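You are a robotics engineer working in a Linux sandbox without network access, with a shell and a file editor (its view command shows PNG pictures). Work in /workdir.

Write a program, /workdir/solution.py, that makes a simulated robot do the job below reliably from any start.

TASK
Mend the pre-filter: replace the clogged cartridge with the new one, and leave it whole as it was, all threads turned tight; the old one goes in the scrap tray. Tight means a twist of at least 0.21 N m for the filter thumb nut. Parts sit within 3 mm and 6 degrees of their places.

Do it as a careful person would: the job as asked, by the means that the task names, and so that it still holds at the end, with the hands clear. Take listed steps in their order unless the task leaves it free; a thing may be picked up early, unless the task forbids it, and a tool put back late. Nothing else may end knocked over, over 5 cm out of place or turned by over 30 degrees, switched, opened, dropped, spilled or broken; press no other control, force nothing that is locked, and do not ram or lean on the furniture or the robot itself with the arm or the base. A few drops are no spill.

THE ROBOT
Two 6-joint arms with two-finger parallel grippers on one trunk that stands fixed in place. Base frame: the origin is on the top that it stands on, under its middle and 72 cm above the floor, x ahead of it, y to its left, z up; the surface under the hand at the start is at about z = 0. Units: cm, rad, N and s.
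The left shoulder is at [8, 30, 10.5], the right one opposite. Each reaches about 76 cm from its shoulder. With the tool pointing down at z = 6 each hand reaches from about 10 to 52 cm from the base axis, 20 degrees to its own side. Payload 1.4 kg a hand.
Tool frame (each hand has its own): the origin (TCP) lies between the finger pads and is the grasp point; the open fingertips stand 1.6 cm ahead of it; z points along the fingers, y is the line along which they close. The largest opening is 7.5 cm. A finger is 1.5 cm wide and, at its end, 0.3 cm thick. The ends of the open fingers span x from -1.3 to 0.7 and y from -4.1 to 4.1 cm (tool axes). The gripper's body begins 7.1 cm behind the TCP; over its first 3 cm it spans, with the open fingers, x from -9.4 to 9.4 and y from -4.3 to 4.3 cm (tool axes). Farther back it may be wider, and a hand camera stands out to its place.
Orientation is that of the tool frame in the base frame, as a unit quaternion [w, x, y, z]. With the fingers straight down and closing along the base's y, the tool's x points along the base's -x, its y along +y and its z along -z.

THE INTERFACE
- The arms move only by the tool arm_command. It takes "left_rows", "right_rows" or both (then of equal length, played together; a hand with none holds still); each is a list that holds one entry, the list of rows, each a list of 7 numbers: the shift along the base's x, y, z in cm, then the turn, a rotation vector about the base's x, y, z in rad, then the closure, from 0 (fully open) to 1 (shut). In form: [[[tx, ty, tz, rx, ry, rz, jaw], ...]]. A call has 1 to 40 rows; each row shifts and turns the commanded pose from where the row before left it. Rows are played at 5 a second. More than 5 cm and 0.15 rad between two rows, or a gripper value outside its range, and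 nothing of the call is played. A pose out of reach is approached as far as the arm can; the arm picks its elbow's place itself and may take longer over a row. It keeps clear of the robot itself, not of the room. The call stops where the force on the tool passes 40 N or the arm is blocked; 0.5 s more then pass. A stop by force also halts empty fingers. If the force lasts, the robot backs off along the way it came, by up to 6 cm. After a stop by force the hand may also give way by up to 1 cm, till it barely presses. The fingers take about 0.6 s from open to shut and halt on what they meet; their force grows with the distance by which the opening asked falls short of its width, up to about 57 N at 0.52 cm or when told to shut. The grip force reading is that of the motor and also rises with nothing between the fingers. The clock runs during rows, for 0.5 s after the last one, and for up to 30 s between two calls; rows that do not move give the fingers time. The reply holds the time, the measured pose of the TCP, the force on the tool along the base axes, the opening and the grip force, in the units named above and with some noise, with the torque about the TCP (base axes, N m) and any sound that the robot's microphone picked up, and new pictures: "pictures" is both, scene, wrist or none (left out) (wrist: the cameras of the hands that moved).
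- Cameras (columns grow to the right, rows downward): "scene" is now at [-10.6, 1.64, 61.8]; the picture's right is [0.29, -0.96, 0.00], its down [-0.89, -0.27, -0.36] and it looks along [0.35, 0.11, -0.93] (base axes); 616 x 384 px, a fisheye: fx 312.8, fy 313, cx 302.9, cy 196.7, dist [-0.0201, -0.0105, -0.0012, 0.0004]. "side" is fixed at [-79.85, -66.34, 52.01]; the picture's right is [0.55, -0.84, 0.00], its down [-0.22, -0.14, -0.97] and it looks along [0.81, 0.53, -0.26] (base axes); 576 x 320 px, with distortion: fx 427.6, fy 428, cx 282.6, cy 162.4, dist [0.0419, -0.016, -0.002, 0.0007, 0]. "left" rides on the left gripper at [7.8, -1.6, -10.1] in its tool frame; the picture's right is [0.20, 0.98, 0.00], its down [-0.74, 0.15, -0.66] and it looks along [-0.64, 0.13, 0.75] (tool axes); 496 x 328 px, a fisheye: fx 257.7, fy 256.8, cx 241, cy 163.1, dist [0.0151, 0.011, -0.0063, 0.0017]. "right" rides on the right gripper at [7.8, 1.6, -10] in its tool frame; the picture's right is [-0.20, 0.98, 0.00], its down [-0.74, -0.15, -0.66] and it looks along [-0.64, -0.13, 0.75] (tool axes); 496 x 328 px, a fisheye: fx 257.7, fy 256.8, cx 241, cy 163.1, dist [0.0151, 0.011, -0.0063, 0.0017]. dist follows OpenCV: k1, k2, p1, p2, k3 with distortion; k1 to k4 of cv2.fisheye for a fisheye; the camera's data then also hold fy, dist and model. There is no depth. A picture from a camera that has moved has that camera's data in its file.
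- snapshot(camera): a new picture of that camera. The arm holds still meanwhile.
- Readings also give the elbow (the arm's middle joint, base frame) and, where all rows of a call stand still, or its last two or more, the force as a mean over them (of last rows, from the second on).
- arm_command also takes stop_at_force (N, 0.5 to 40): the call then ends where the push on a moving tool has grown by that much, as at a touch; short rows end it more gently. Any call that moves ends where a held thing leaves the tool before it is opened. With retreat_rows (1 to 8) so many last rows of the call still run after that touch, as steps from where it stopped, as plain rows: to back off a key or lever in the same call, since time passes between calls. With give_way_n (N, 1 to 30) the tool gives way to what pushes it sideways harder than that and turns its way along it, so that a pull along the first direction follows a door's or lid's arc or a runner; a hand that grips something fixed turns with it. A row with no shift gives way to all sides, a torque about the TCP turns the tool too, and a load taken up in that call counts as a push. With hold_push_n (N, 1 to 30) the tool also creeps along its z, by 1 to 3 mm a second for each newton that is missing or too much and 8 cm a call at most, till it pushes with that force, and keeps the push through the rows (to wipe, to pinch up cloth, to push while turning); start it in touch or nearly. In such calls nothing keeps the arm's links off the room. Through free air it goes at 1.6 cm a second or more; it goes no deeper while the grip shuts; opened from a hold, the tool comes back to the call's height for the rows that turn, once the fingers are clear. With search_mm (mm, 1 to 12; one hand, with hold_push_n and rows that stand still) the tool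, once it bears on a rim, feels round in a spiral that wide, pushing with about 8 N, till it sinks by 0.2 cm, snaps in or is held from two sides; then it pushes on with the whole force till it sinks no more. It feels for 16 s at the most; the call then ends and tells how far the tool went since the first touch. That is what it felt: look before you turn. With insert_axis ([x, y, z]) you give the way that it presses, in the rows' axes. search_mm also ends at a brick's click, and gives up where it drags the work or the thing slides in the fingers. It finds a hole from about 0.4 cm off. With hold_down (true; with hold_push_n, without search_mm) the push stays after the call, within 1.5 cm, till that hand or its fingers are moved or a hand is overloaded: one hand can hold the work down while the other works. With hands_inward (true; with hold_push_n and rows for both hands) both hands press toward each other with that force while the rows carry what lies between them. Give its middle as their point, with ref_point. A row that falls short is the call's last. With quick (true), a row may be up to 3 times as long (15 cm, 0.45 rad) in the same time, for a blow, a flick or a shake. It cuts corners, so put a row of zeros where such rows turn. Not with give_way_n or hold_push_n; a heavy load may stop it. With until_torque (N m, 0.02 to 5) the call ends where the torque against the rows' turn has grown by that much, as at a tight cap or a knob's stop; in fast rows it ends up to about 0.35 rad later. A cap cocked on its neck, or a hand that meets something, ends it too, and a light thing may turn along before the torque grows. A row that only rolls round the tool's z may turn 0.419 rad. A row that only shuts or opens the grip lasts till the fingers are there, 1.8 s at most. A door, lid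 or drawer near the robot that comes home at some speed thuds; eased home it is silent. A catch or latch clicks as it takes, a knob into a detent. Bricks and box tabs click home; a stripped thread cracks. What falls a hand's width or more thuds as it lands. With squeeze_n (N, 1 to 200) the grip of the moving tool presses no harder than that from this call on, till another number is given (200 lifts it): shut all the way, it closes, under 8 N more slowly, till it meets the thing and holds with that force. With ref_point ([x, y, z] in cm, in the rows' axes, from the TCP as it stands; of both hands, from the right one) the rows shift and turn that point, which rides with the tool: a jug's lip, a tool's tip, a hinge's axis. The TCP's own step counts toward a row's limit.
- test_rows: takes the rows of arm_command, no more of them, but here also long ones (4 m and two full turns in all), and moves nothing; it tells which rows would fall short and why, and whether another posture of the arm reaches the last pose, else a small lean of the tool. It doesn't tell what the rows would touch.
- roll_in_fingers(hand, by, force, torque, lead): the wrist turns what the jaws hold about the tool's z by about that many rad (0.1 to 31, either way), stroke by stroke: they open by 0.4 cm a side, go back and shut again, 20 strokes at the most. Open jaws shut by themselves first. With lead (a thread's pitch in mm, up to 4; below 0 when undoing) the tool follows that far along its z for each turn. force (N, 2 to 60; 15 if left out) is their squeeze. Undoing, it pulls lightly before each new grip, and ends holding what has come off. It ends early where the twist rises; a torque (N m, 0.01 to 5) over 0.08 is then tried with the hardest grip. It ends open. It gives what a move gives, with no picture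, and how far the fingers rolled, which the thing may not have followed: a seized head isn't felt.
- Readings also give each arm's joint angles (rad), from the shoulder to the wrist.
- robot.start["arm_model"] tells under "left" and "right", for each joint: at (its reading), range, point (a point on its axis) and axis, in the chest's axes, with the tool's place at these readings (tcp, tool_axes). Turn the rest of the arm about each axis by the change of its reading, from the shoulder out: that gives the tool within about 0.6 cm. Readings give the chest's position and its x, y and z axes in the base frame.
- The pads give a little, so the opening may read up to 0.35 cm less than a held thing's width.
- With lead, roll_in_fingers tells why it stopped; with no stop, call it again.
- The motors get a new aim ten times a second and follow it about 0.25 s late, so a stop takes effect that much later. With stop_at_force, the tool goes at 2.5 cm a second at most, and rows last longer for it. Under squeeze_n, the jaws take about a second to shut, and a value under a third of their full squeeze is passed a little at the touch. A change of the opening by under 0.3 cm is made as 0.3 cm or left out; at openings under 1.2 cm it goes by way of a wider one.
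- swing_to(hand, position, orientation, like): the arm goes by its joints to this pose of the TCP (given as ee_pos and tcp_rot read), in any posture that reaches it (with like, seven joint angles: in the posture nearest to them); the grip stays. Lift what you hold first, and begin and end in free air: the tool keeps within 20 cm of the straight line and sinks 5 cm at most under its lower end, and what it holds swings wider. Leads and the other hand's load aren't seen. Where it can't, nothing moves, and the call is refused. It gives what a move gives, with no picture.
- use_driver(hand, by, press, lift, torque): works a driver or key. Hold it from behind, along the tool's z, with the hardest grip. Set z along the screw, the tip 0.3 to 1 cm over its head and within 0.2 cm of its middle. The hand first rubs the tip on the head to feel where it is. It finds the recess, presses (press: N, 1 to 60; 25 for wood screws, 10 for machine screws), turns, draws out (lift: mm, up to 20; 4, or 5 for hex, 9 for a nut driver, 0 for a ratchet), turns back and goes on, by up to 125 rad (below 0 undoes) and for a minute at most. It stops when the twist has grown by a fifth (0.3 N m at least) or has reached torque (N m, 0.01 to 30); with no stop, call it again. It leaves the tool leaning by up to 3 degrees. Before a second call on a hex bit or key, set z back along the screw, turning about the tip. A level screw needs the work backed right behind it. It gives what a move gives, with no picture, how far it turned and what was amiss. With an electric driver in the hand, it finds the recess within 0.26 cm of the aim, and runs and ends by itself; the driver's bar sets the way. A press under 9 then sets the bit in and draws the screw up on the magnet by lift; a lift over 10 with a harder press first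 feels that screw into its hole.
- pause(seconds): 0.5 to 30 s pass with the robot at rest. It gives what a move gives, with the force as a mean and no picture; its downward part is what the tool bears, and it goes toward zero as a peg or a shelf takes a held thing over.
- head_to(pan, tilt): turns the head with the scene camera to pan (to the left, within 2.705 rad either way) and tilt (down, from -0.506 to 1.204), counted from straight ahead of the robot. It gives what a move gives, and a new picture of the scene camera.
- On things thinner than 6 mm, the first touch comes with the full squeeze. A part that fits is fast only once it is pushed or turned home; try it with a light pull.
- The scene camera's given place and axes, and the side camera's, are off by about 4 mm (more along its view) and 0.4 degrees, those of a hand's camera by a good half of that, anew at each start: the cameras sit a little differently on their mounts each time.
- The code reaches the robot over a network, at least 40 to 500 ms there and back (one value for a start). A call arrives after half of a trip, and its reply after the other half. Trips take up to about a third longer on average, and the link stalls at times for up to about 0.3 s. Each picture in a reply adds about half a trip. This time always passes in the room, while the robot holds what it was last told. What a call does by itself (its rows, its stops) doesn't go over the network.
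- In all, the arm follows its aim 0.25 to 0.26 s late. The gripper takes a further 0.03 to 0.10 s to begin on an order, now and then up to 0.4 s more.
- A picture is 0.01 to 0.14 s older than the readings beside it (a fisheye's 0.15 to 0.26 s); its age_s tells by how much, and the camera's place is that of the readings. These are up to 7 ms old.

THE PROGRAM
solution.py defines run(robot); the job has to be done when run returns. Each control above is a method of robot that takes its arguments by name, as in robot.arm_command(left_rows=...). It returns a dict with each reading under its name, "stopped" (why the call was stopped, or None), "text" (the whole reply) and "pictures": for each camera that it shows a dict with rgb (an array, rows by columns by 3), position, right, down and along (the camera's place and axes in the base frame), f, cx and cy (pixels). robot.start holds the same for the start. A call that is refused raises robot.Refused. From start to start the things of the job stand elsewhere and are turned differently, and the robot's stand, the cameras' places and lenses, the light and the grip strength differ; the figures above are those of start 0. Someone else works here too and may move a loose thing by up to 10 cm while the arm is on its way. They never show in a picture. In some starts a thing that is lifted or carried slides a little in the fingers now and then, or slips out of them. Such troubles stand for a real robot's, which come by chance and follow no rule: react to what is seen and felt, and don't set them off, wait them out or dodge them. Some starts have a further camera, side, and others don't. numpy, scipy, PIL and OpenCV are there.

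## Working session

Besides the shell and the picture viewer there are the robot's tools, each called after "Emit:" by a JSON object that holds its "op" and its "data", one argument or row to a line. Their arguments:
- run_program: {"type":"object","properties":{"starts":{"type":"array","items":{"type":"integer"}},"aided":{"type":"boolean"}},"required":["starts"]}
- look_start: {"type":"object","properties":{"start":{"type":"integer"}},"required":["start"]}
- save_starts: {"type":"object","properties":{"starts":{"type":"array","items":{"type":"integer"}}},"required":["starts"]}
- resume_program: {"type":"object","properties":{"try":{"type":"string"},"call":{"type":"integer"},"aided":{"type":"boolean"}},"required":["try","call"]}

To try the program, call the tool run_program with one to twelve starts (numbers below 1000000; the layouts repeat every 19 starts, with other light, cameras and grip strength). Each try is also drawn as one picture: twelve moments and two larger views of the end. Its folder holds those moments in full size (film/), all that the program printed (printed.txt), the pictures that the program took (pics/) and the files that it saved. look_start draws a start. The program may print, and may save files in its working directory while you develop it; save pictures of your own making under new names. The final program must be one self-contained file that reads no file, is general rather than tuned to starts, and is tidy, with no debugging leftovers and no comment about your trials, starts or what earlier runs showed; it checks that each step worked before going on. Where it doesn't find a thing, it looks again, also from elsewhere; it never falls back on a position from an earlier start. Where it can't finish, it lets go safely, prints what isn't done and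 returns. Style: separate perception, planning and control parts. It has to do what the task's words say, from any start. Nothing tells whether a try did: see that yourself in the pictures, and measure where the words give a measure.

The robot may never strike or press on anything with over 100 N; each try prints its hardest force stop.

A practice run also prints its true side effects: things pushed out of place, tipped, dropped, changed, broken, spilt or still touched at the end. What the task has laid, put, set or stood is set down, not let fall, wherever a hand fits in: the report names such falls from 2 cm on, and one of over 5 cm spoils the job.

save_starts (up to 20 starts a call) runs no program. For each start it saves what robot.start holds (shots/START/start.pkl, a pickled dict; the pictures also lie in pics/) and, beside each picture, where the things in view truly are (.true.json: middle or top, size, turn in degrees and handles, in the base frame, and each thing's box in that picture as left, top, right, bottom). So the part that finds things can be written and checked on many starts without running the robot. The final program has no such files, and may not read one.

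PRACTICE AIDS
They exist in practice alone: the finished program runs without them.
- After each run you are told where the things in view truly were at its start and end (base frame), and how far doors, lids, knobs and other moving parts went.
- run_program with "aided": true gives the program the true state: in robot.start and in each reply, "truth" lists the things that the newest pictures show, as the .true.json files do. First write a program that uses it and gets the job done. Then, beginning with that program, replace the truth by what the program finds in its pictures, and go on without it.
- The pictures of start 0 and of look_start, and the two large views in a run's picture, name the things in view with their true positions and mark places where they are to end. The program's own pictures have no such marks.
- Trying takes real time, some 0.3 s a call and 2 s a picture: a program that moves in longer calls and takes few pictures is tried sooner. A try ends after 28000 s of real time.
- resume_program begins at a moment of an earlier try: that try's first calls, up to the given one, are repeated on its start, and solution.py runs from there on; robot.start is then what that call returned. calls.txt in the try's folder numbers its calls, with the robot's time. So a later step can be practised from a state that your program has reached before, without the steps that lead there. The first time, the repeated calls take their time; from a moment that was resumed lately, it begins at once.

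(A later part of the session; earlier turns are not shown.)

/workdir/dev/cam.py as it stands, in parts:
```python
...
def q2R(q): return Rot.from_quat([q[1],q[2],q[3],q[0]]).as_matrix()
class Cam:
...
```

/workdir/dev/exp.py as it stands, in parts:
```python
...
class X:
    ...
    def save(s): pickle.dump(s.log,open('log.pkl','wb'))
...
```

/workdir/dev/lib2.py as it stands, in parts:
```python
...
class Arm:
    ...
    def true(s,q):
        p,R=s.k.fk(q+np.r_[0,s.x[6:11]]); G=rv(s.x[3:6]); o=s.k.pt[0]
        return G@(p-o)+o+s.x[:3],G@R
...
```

View /workdir/start0/pics/000_scene.png

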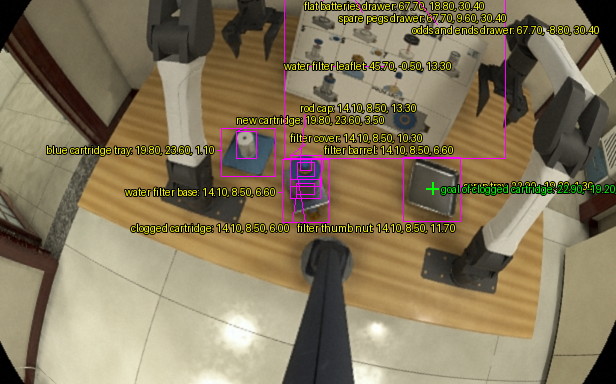

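```bash
cd /workdir; cat > dev/lm.py <<'E'
import sys,pickle,numpy as np,cv2
from PIL import Image, ImageDraw
def sheet(ims,labels=None,cols=4,scale=1.,out='/workdir/tmp/m.png'):
    P=[]
    for i,a in enumerate(ims):
        im=Image.fromarray(np.ascontiguousarray(a).astype(np.uint8)).convert('RGB')
        if scale!=1: im=im.resize((int(im.width*scale),int(im.height*scale)),Image.BICUBIC)
        if labels: ImageDraw.Draw(im).text((3,3),str(labels[i]),fill=(255,255,0))
        P.append(im)
    w=max(i.width for i in P);h=max(i.height for i in P)
    W=Image.new('RGB',(w*min(cols,len(P)),h*((len(P)+cols-1)//cols)))
    for i,im in enumerate(P): W.paste(im,(w*(i%cols),h*(i//cols)))
    W.save(out)
if __name__=='__main__':
    L=pickle.load(open(sys.argv[1],'rb')); idx=[int(x) for x in sys.argv[2].split(',')]
    sheet([list(L[i]['pictures'].values())[0]['rgb'] for i in idx],[f"{i} {L[i].get('what')}" for i in idx],int(sys.argv[3]) if len(sys.argv)>3 else 4,float(sys.argv[4]) if len(sys.argv)>4 else 1,sys.argv[5] if len(sys.argv)>5 else '/workdir/tmp/m.png')
E
python dev/lm.py runs/012_start0/log.pkl 4,9,12,19,56,58,65,68,72,75,82,85,90,93,100,103 4 1 tmp/m1.png; python dev/lm.py runs/012_start0/log.pkl 112,115,122,126,136,139,146,149,152,158,161,169,176,179,186,198 4 1 tmp/m2.png;  python dev/lm.py runs/012_start0/log.pkl 214,217,227,230,237,240,248,257,264,267,276,285,363,366,388,404 4 1 tmp/m3.png
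```

```text
(no output)
```

View /workdir/tmp/m1.png

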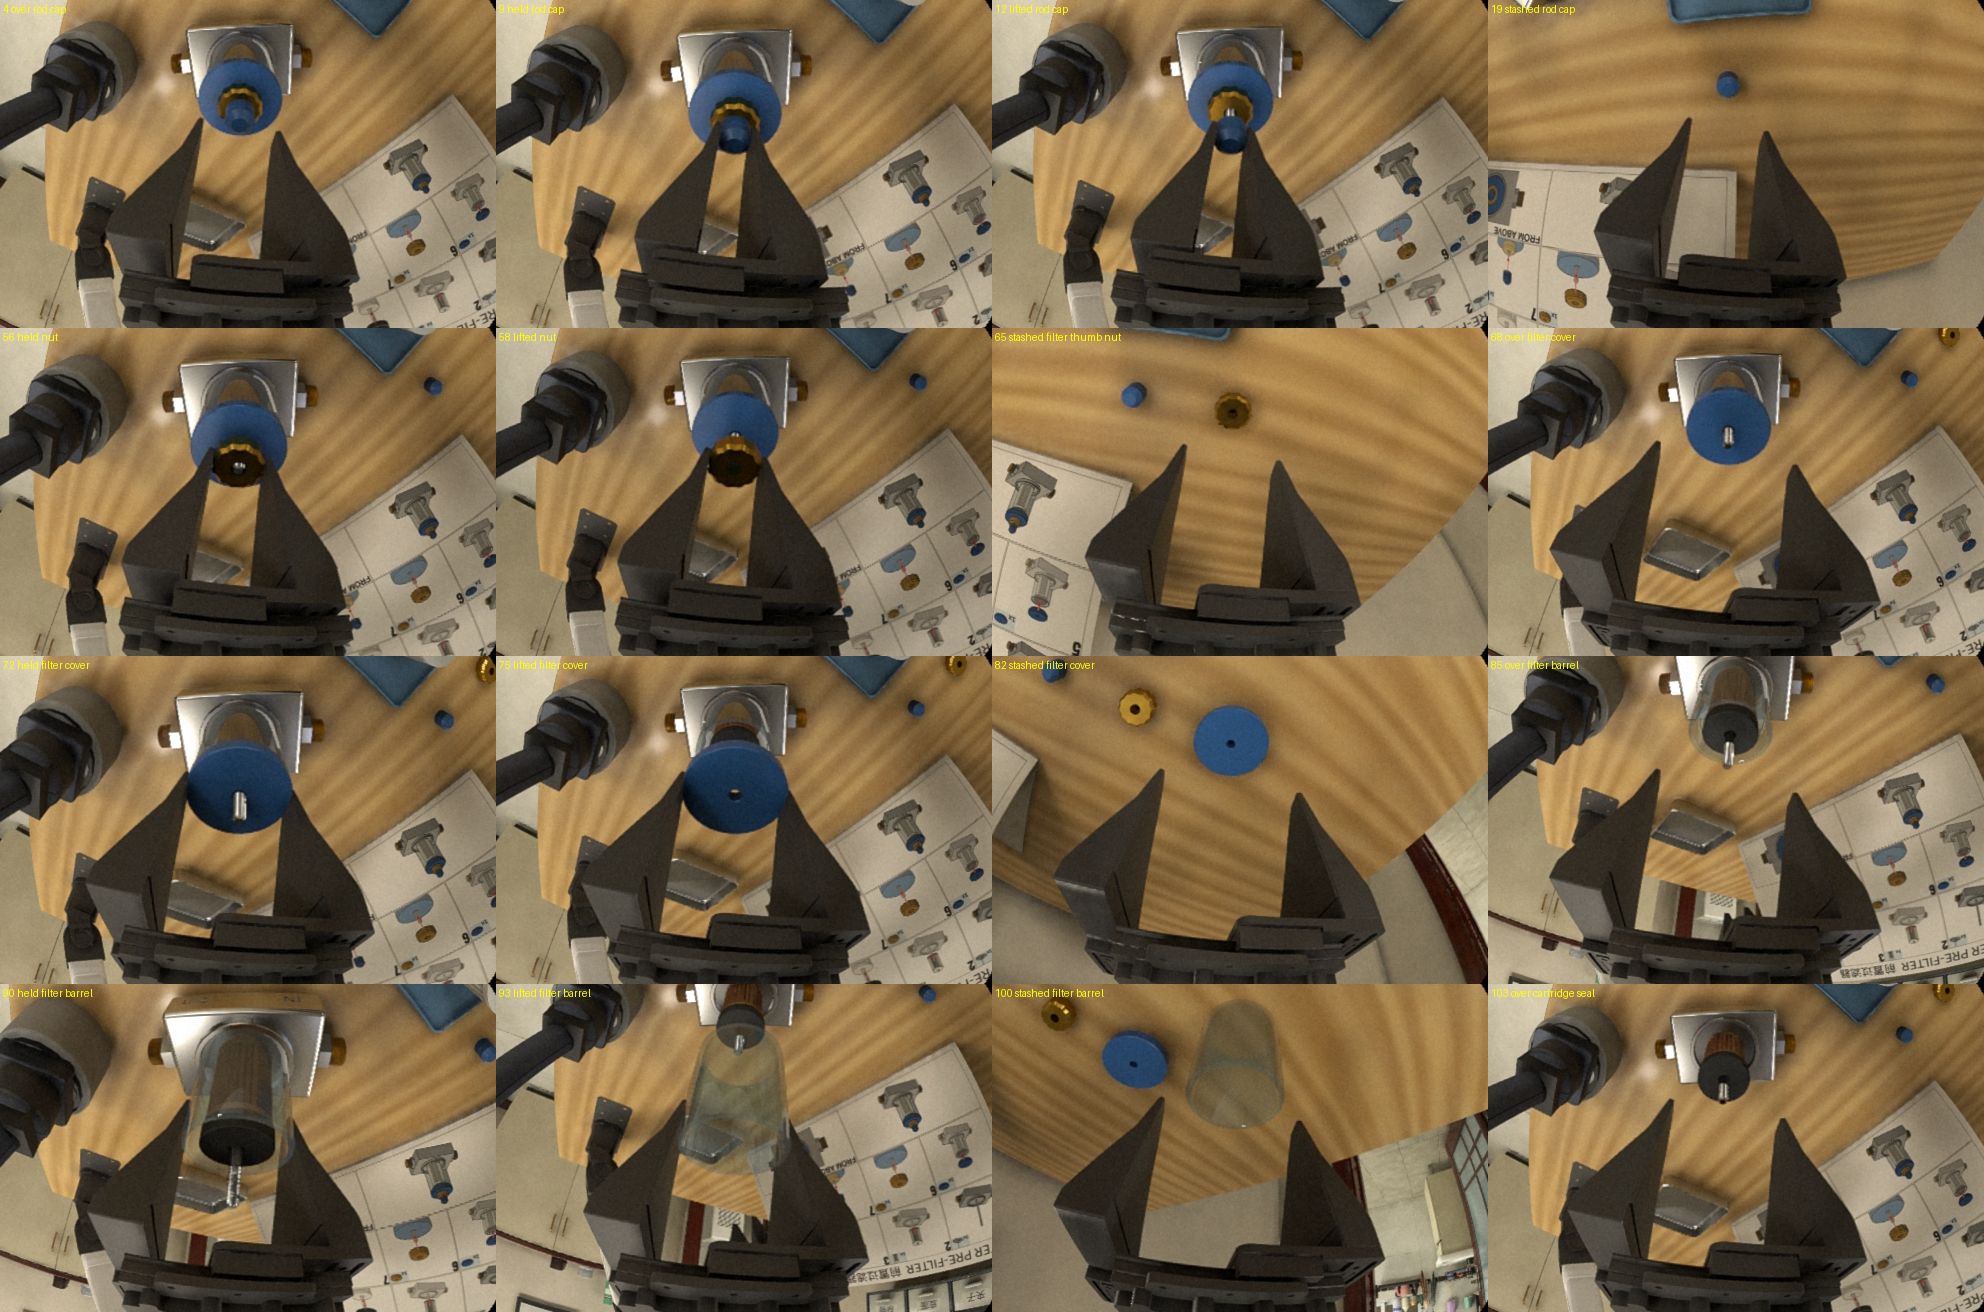

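View /workdir/tmp/m2.png

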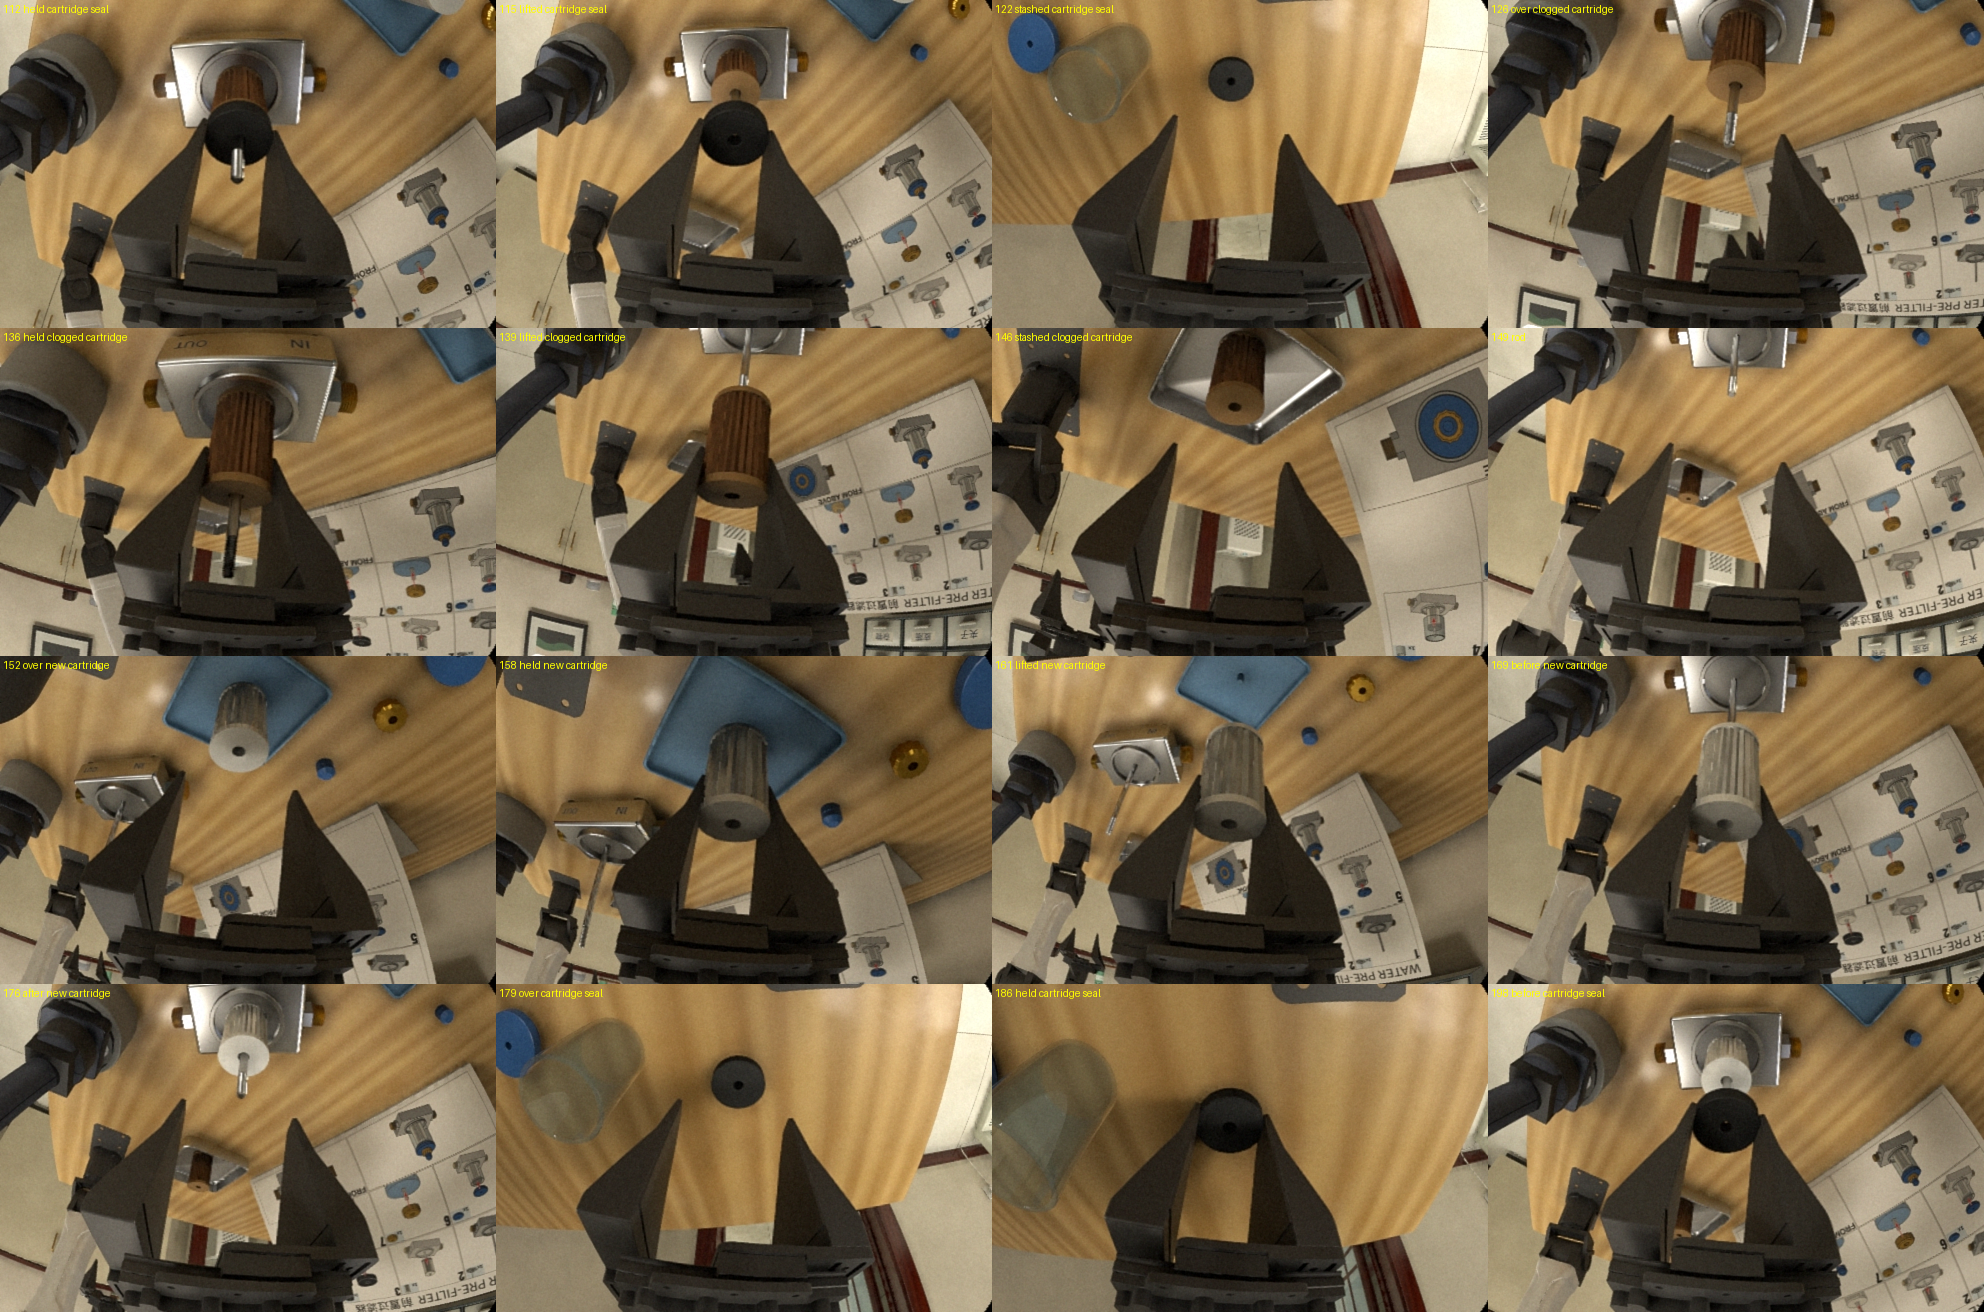

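View /workdir/tmp/m3.png

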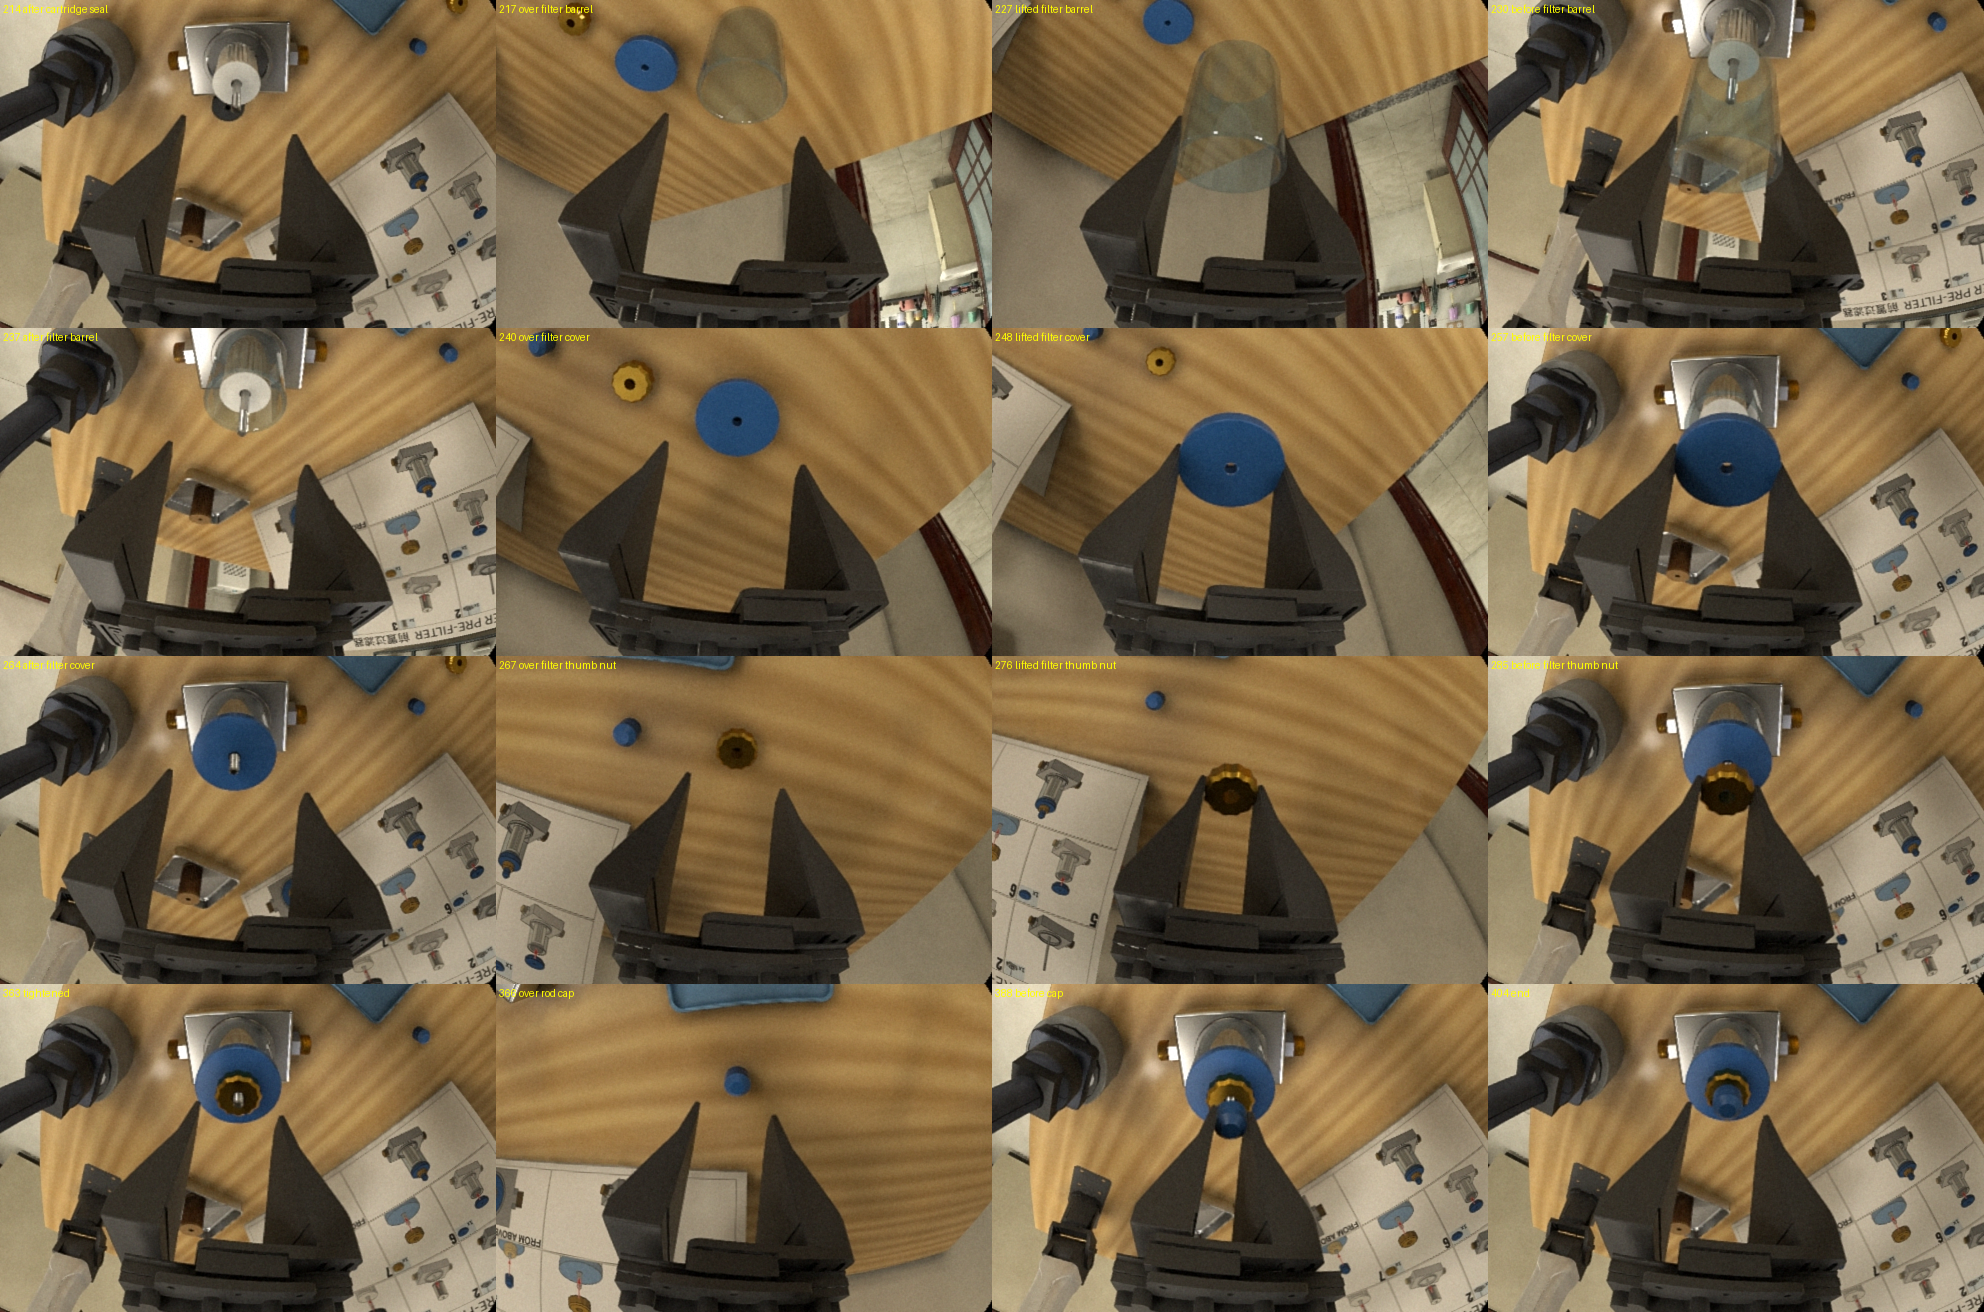

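```bash
cd /workdir; cat > dev/f1.py <<'E'
import sys,pickle,json,numpy as np,cv2
sys.path.insert(0,'dev')
from cam import *; from lm import sheet
np.set_printoptions(linewidth=200,suppress=True,precision=3)
sz={}
for i in range(19):
    s=pickle.load(open(f'shots/{i}/start.pkl','rb'))
    o=[]
    for side in('left','right'):
        c=Cam(s['pictures'][side]); R=q2R(s[side+'_tcp_rot']); p=np.array(s[side+'_ee_pos'])
        o+=[(c.pos-p)@R, Rot.from_matrix(R.T@c.R).as_rotvec(), c.f, c.c, c.rgb.shape[:2]]
    print(i,*o[:5],o[5],s['left_grip_width'],s['pictures']['scene']['rgb'].shape,s['pictures']['scene']['f'],s['head pan, tilt'], s['left_ee_pos'],s['right_ee_pos'])
    for t in json.load(open(f'shots/{i}/pics/000_scene.true.json')) if 1 else []:
        if isinstance(t,dict) and 'size' in t: sz.setdefault(t['name'],set()).add(tuple(t['size']))
for k,v in sz.items(): print(k,len(v),list(v)[:4])
print(s['pictures']['left'].keys()); print(s['arm_model']['left'])
E
python dev/f1.py; head -c 900 shots/0/pics/000_scene.true.json; tail -30 runs/012_start0/printed.txt | cut -c1-260
```

```text
0 [  7.883  -1.615 -10.046] [-0.597 -0.489  1.303] [257.7 256.8] [241.  163.1] (328, 496) [  7.731   1.665 -10.102] 7.5 (384, 616, 3) 312.8 [0.295, 1.201] [39.75, 29.42, 11.79] [39.8, -29.48, 12.54]
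1 [  7.766  -1.57  -10.041] [-0.598 -0.488  1.306] [257.7 256.8] [241.  163.1] (328, 496) [  7.903   1.486 -10.111] 7.49 (384, 616, 3) 312.8 [-0.677, 1.07] [39.77, 29.44, 12.08] [30.56, -29.5, 12.74]
2 [  7.78   -1.634 -10.042] [-0.6   -0.488  1.306] [257.7 256.8] [241.  163.1] (328, 496) [  7.961   1.655 -10.083] 7.5 (384, 616, 3) 312.8 [0.161, 1.182] [39.83, 29.43, 11.65] [39.83, -29.45, 12.45]
3 [  7.793  -1.575 -10.064] [-0.597 -0.486  1.304] [257.7 256.8] [241.  163.1] (328, 496) [  7.864   1.536 -10.102] 7.51 (384, 616, 3) 312.8 [-0.19, 0.969] [39.73, 29.43, 11.82] [39.75, -29.43, 12.57]
4 [  7.737  -1.62  -10.041] [-0.598 -0.489  1.303] [257.7 256.8] [241.  163.1] (328, 496) [  7.947   1.57  -10.114] 7.49 (384, 616, 3) 312.8 [0.949, 1.133] [39.76, 29.42, 13.06] [39.76, -29.44, 12.62]
5 [  7.793  -1.638 -10.033] [-0.599 -0.488  1.306] [257.7 256.8] [241.  163.1] (328, 496) [  7.915   1.686 -10.087] 7.51 (384, 616, 3) 312.8 [-0.171, 1.201] [39.68, 29.35, 11.91] [39.7, -29.4, 12.49]
6 [  7.846  -1.569 -10.053] [-0.597 -0.488  1.303] [257.7 256.8] [241.  163.1] (328, 496) [  7.736   1.541 -10.149] 7.5 (384, 616, 3) 312.8 [0.183, 1.178] [39.77, 29.44, 12.66] [30.6, -29.43, 12.48]
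7 [  7.844  -1.685 -10.057] [-0.599 -0.488  1.304] [257.7 256.8] [241.  163.1] (328, 496) [  7.757   1.73  -10.1  ] 7.5 (384, 616, 3) 312.8 [0.127, 1.201] [39.74, 29.44, 11.11] [30.54, -29.46, 12.81]
8 [  7.76   -1.634 -10.024] [-0.599 -0.489  1.305] [257.7 256.8] [241.  163.1] (328, 496) [  7.954   1.585 -10.11 ] 7.5 (384, 616, 3) 312.8 [0.131, 1.201] [39.79, 29.43, 11.8] [39.85, -29.44, 12.54]
9 [  7.839  -1.564 -10.036] [-0.599 -0.488  1.304] [257.7 256.8] [241.  163.1] (328, 496) [  7.727   1.551 -10.092] 7.5 (384, 616, 3) 312.8 [0.515, 0.747] [30.61, 29.45, 14.08] [39.68, -29.4, 12.55]
10 [  7.869  -1.543 -10.035] [-0.6   -0.491  1.304] [257.7 256.8] [241.  163.1] (328, 496) [  7.746   1.48  -10.143] 7.5 (384, 616, 3) 312.8 [0.34, 0.805] [30.57, 29.45, 14.14] [39.75, -29.48, 12.73]
11 [  7.854  -1.615 -10.018] [-0.599 -0.487  1.302] [257.7 256.8] [241.  163.1] (328, 496) [  7.721   1.598 -10.101] 7.5 (384, 616, 3) 312.8 [-0.318, 1.115] [39.51, 29.38, 12.19] [38.74, -22.0, 12.82]
12 [  7.853  -1.635 -10.067] [-0.601 -0.488  1.303] [257.7 256.8] [241.  163.1] (328, 496) [  7.788   1.681 -10.088] 7.49 (384, 616, 3) 312.8 [0.258, 1.201] [30.61, 29.43, 12.06] [39.73, -29.42, 12.47]
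13 [  7.773  -1.665 -10.037] [-0.599 -0.489  1.305] [257.7 256.8] [241.  163.1] (328, 496) [  7.942   1.635 -10.106] 7.5 (384, 616, 3) 312.8 [0.41, 0.883] [39.77, 29.35, 11.71] [39.77, -29.4, 12.48]
14 [  7.793  -1.595 -10.043] [-0.599 -0.489  1.303] [257.7 256.8] [241.  163.1] (328, 496) [  7.884   1.556 -10.095] 7.5 (384, 616, 3) 312.8 [0.239, 0.871] [30.62, 29.42, 13.87] [39.86, -29.43, 12.5]
15 [  7.85   -1.614 -10.063] [-0.598 -0.491  1.305] [257.7 256.8] [241.  163.1] (328, 496) [  7.785   1.706 -10.104] 7.49 (384, 616, 3) 312.8 [0.264, 0.843] [39.76, 29.43, 11.89] [30.64, -29.51, 12.65]
16 [  7.837  -1.66  -10.049] [-0.597 -0.487  1.303] [257.7 256.8] [241.  163.1] (328, 496) [  7.752   1.745 -10.083] 7.49 (384, 616, 3) 312.8 [-0.044, 0.998] [39.75, 29.34, 11.75] [39.76, -29.45, 12.53]
17 [  7.747  -1.65  -10.041] [-0.597 -0.487  1.304] [257.7 256.8] [241.  163.1] (328, 496) [  7.951   1.604 -10.092] 7.5 (384, 616, 3) 312.8 [0.141, 1.161] [39.7, 29.41, 10.67] [39.81, -29.36, 12.46]
18 [  7.8    -1.624 -10.037] [-0.602 -0.49   1.304] [257.7 256.8] [241.  163.1] (328, 496) [  7.877   1.68  -10.068] 7.5 (384, 616, 3) 312.8 [0.051, 1.201] [39.79, 29.35, 11.67] [39.83, -29.44, 12.48]
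dict_keys(['position', 'right', 'down', 'along', 'f', 'cx', 'cy', 'fy', 'dist', 'model', 'age_s', 'rgb'])
{'at': [0.0096, 0.43302, 0.0, 1.32977, 1.38248, 1.55614, 0.01501], 'range': [[-2.58309, 3.01942], [-1.53589, 2.05949], [0.0, 0.0], [0.03491, 3.05433], [-1.53589, 1.53589], [0.03491, 3.10669], [-2.05949, 2.05949]], 'point': [[6.0, 30.0, -4.09], [8.0, 29.98, 0.0], [8.0, 29.98, 0.0], [19.08, 29.87, 23.97], [44.27, 29.63, 25.18], [48.19, 29.59, 17.77], [44.23, 29.58, 14.25]], 'axis': [[0.0, 0.0, -1.0], [0.0096, 1.0, 0.0], [0.0, 0.0, 0.0], [0.0096, 1.0, 0.0], [0.0096, 1.0, 0.0], [0.9999, -0.0096, -0.0037], [0.0038, 0.0147, 0.9999]], 'slides': [False, False, False, False, False, False, False], 'tcp': [39.78, 29.36, 1.17], 'tool_axes': [[-1.0, -0.0054, 0.0039], [-0.0054, 0.9999, -0.0147], [-0.0038, -0.0147, -0.9999]]}
{"time_s": 0.0, "things": [{"name": "water filter base", "centre": [14.1, 8.5, 6.6], "size": [13.9, 7.6, 13.1], "yaw": -145.0, "tilt": 0, "foot_top_z": [0.0, 13.1], "box": [282, 159, 329, 222]}, {"name": "new cartridge", "centre": [19.8, 23.6, 3.5], "size": [3.6, 3.6, 6.0], "yaw": -91.0, "tilt": 0, "foot_top_z": [0.5, 6.5], "box": [236, 131, 256, 158]}, {"name": "filter barrel", "centre": [14.1, 8.5, 6.6], "size": [5.6, 5.6, 7.2], "yaw": -145.0, "tilt": 0, "foot_top_z": [3.0, 10.2], "box": [290, 179, 320, 198]}, {"name": "filter cover", "centre": [14.1, 8.5, 10.3], "size": [5.8, 5.5, 1.5], "yaw": -145.0, "tilt": 0, "foot_top_z": [9.6, 11.1], "box": [290, 155, 321, 186]}, {"name": "filter thumb nut", "centre": [14.1, 8.5, 11.7], "size": [3.0, 3.0, 1.2], "yaw": -145.0, "tilt": 0, "foot_top_z": [11.1, 12.3], "box": [297, 162, 314, 176]}, {"name": "rod cap", "centre": [14.1, 8.5, 13.3], "siz#388 t=690.6 before cap p [14.15  8.46 15.2 ]  F [1.6, -0.6, 0.0] T [0.01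, 0.04, -0.04] w 1.69 gf 27.1
       cap [14.2, 8.4, 14.1] -145.0 t0 | base [14.1, 8.5, 6.6] -145.0 t0
#389 t=691.7 press p [14.16  8.37 15.01] err [ 0.6 -1.3  0.8] [-0.3 -0.3  0.1] F [1.4, -2.1, 3.1] T [0.05, -0.04, 0.01] w 1.69 gf 27.3
       cap [14.2, 8.3, 13.9] -145.0 t1 | base [14.1, 8.5, 6.6] -145.0 t0
#390 t=692.7 press p [14.13  8.39 14.98] err [ 0.3 -1.1  3.5] [-0.7 -0.3  0.1] F [0.1, -1.6, 6.1] T [0.07, 0.0, 0.01] w 1.69 gf 27.7
       cap [14.2, 8.3, 13.9] -145.0 t1 | base [14.1, 8.5, 6.6] -145.0 t0
#391 t=693.8 press p [14.09  8.51 14.53] err [-0.1  0.1  2. ] [-0.3 -0.2  0.1] F [1.1, -1.2, 0.7] T [0.04, 0.0, -0.03] w 1.69 gf 27.7
       cap [14.1, 8.5, 13.5] -145.0 t1 | base [14.1, 8.5, 6.6] -145.0 t0
#392 t=694.8 press p [14.09  8.5  14.41] err [-0.1  0.   3.8] [-0.3 -0.2  0.1] F [1.4, -2.9, 4.6] T [0.04, -0.02, 0.0] w 1.69 gf 27.4
       cap [14.1, 8.4, 13.4] -145.0 t1 | base [14.1, 8.5, 6.6] -145.0 t0
#393 t=695.9 press p [14.07  8.52 14.39] err [-0.3  0.2  6.6] [-0.7 -0.3  0.1] F [0.9, -3.1, 8.5] T [0.09, 0.03, 0.03] w 1.69 gf 28.2
       cap [14.1, 8.5, 13.4] -145.0 t1 | base [14.1, 8.5, 6.6] -145.0 t0
#394 t=696.9 press p [14.05  8.54 14.36] err [-0.5  0.4  9.3] [-1.1 -0.4  0.1] F [1.0, -2.8, 10.8] T [0.08, 0.0, 0.01] w 1.69 gf 27.9
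       cap [14.1, 8.5, 13.3] -145.0 t1 | base [14.1, 8.5, 6.6] -145.0 t0
#395 t=697.9 press p [14.04  8.56 14.24] err [-0.6  0.6 11.1] [-1.3 -0.5  0. ] F [0.6, -2.5, 11.9] T [0.12, 0.1, 0.04] w 1.69 gf 28.0 heard: snap
       cap [14.1, 8.5, 13.3] -145.0 t2 | base [14.1, 8.5, 6.6] -145.0 t0
#396 t=699.0 press p [14.03  8.58 14.22] err [-0.7  0.8 13.9] [-1.9 -0.7  0. ] F [2.1, -2.4, 14.1] T [0.19, 0.06, 0.06] w 1.69 gf 27.4
       cap [14.1, 8.5, 13.3] -145.0 t2 | base [14.1, 8.5, 6.6] -145.0 t0
#397 t=700.0 press p [14.01  8.57 14.2 ] err [-0.9  0.7 16.7] [-2.1 -0.8 -0. ] F [2.0, -1.8, 16.7] T [0.12, 0.11, 0.0] w 1.69 gf 27.3
       cap [14.1, 8.5, 13.3] -145.0 t1 | base [14.1, 8.5, 6.6] -145.0 t0
#398 t=701.1 press p [13.99  8.59 14.18] err [-1.1  0.9 19.5] [-2.6 -1.  -0.1] F [0.8, -1.9, 17.4] T [0.17, 0.07, -0.01] w 1.69 gf 27.5
       cap [14.1, 8.5, 13.3] -145.0 t1 | base [14.1, 8.5, 6.6] -145.0 t0
#399 t=702.1 press p [13.98  8.58 14.19] err [-1.2  0.8 22.6] [-3.  -1.1 -0.1] F [2.6, -1.7, 19.6] T [0.15, 0.09, 0.01] w 1.69 gf 27.7
       cap [14.1, 8.5, 13.3] -145.0 t1 | base [14.1, 8.5, 6.6] -145.0 t0
#400 t=703.0 cap on p [13.97  8.57 14.17]  F [1.7, -1.4, 18.5] T [0.14, 0.07, 0.0] w 1.69 gf 28.0
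#401 t=703.9  p [14.01  8.43 14.22] err [ 0.5 -1.4  0.5] [-0.6 -0.3 -0.1] F [0.7, 2.2, 0.4] T [-0.11, -0.02, -0.01] w 1.69 gf 27.3
#402 t=704.9 grip p [13.96  8.51 14.16]  F [-0.2, 2.1, -1.2] T [-0.01, -0.05, -0.05] w 3.99 gf 0.1
#403 t=706.1  p [13.95  8.51 16.29] err [-1.5  0.1 -1.1] [0.5 0.1 0.4] F [-2.1, 2.8, -2.8] T [-0.04, -0.07, 0.04] w 3.99 gf 0.1
#404 t=707.0 end p [13.95  8.51 16.29]  F [-1.8, 2.2, -2.0] T [-0.02, -0.09, 0.02] w 3.99 gf 0.0
       cap [14.1, 8.5, 13.3] -145.0 t0 | nut [14.1, 8.5, 11.7] 108.0 t0 | base [14.1, 8.5, 6.6] -145.0 t0
```

```bash
cd /workdir; python - <<'E'
import json,glob
sz={}
for f in glob.glob('shots/*/pics/000_*.true.json'):
    for t in json.load(open(f))['things']:
        if 'size' in t: sz.setdefault(t['name'],set()).add(tuple(t['size']))
for k,v in sz.items(): print(k,len(v),list(v)[:4])
E
cat > dev/f2.py <<'E'
import sys,pickle,json,numpy as np,cv2
sys.path.insert(0,'dev')
from cam import *; from lm import sheet
L=pickle.load(open('runs/012_start0/log.pkl','rb'))
ims=[];lab=[]
for w0 in (7.5,5.98,4.0):
    S=[r['pictures']['left']['rgb'].astype(float) for r in L[1:] if r.get('pictures') and abs(r['left_grip_width']-w0)<.05]
    m=np.percentile(S,70,axis=0); m=(m/255)**.6*255
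    im=cv2.resize(m[90:,40:420].astype(np.uint8),None,fx=2.5,fy=2.5,interpolation=cv2.INTER_CUBIC)
    for u in range(50,420,25): cv2.line(im,(int((u-40+.5)*2.5),0),(int((u-40+.5)*2.5),8),(255,0,0)); cv2.putText(im,str(u),(int((u-40)*2.5)-10,20),0,.35,(255,0,0))
    for v in range(100,328,25): cv2.line(im,(0,int((v-90+.5)*2.5)),(8,int((v-90+.5)*2.5)),(255,0,0)); cv2.putText(im,str(v),(10,int((v-90)*2.5)+4),0,.35,(255,0,0))
    ims.append(im); lab.append(f'{w0} n={len(S)}')
sheet(ims,lab,2)
E
python dev/f2.py
```

```text
water filter base 1 [(13.9, 7.6, 13.1)]
new cartridge 1 [(3.6, 3.6, 6.0)]
filter barrel 1 [(5.6, 5.6, 7.2)]
filter cover 1 [(5.8, 5.5, 1.5)]
filter thumb nut 1 [(3.0, 3.0, 1.2)]
rod cap 1 [(1.8, 1.8, 1.7)]
clogged cartridge 1 [(3.6, 3.6, 6.0)]
scrap tray 2 [(12.0, 12.0, 2.5), (11.0, 11.0)]
blue cartridge tray 1 [(10.0, 10.0, 2.1)]
water filter leaflet 1 [(42.0, 19.3, 26.5)]
cartridge seal 1 [(3.8, 3.8, 1.1)]
rechargeable battery 1 [(1.4, 1.3, 5.0)]
massager frame 1 [(27.0, 16.6, 6.9)]
toothbrush station base 1 [(29.6, 12.4, 3.4)]
white linen tray 1 [(25.0, 31.0, 3.0)]
```

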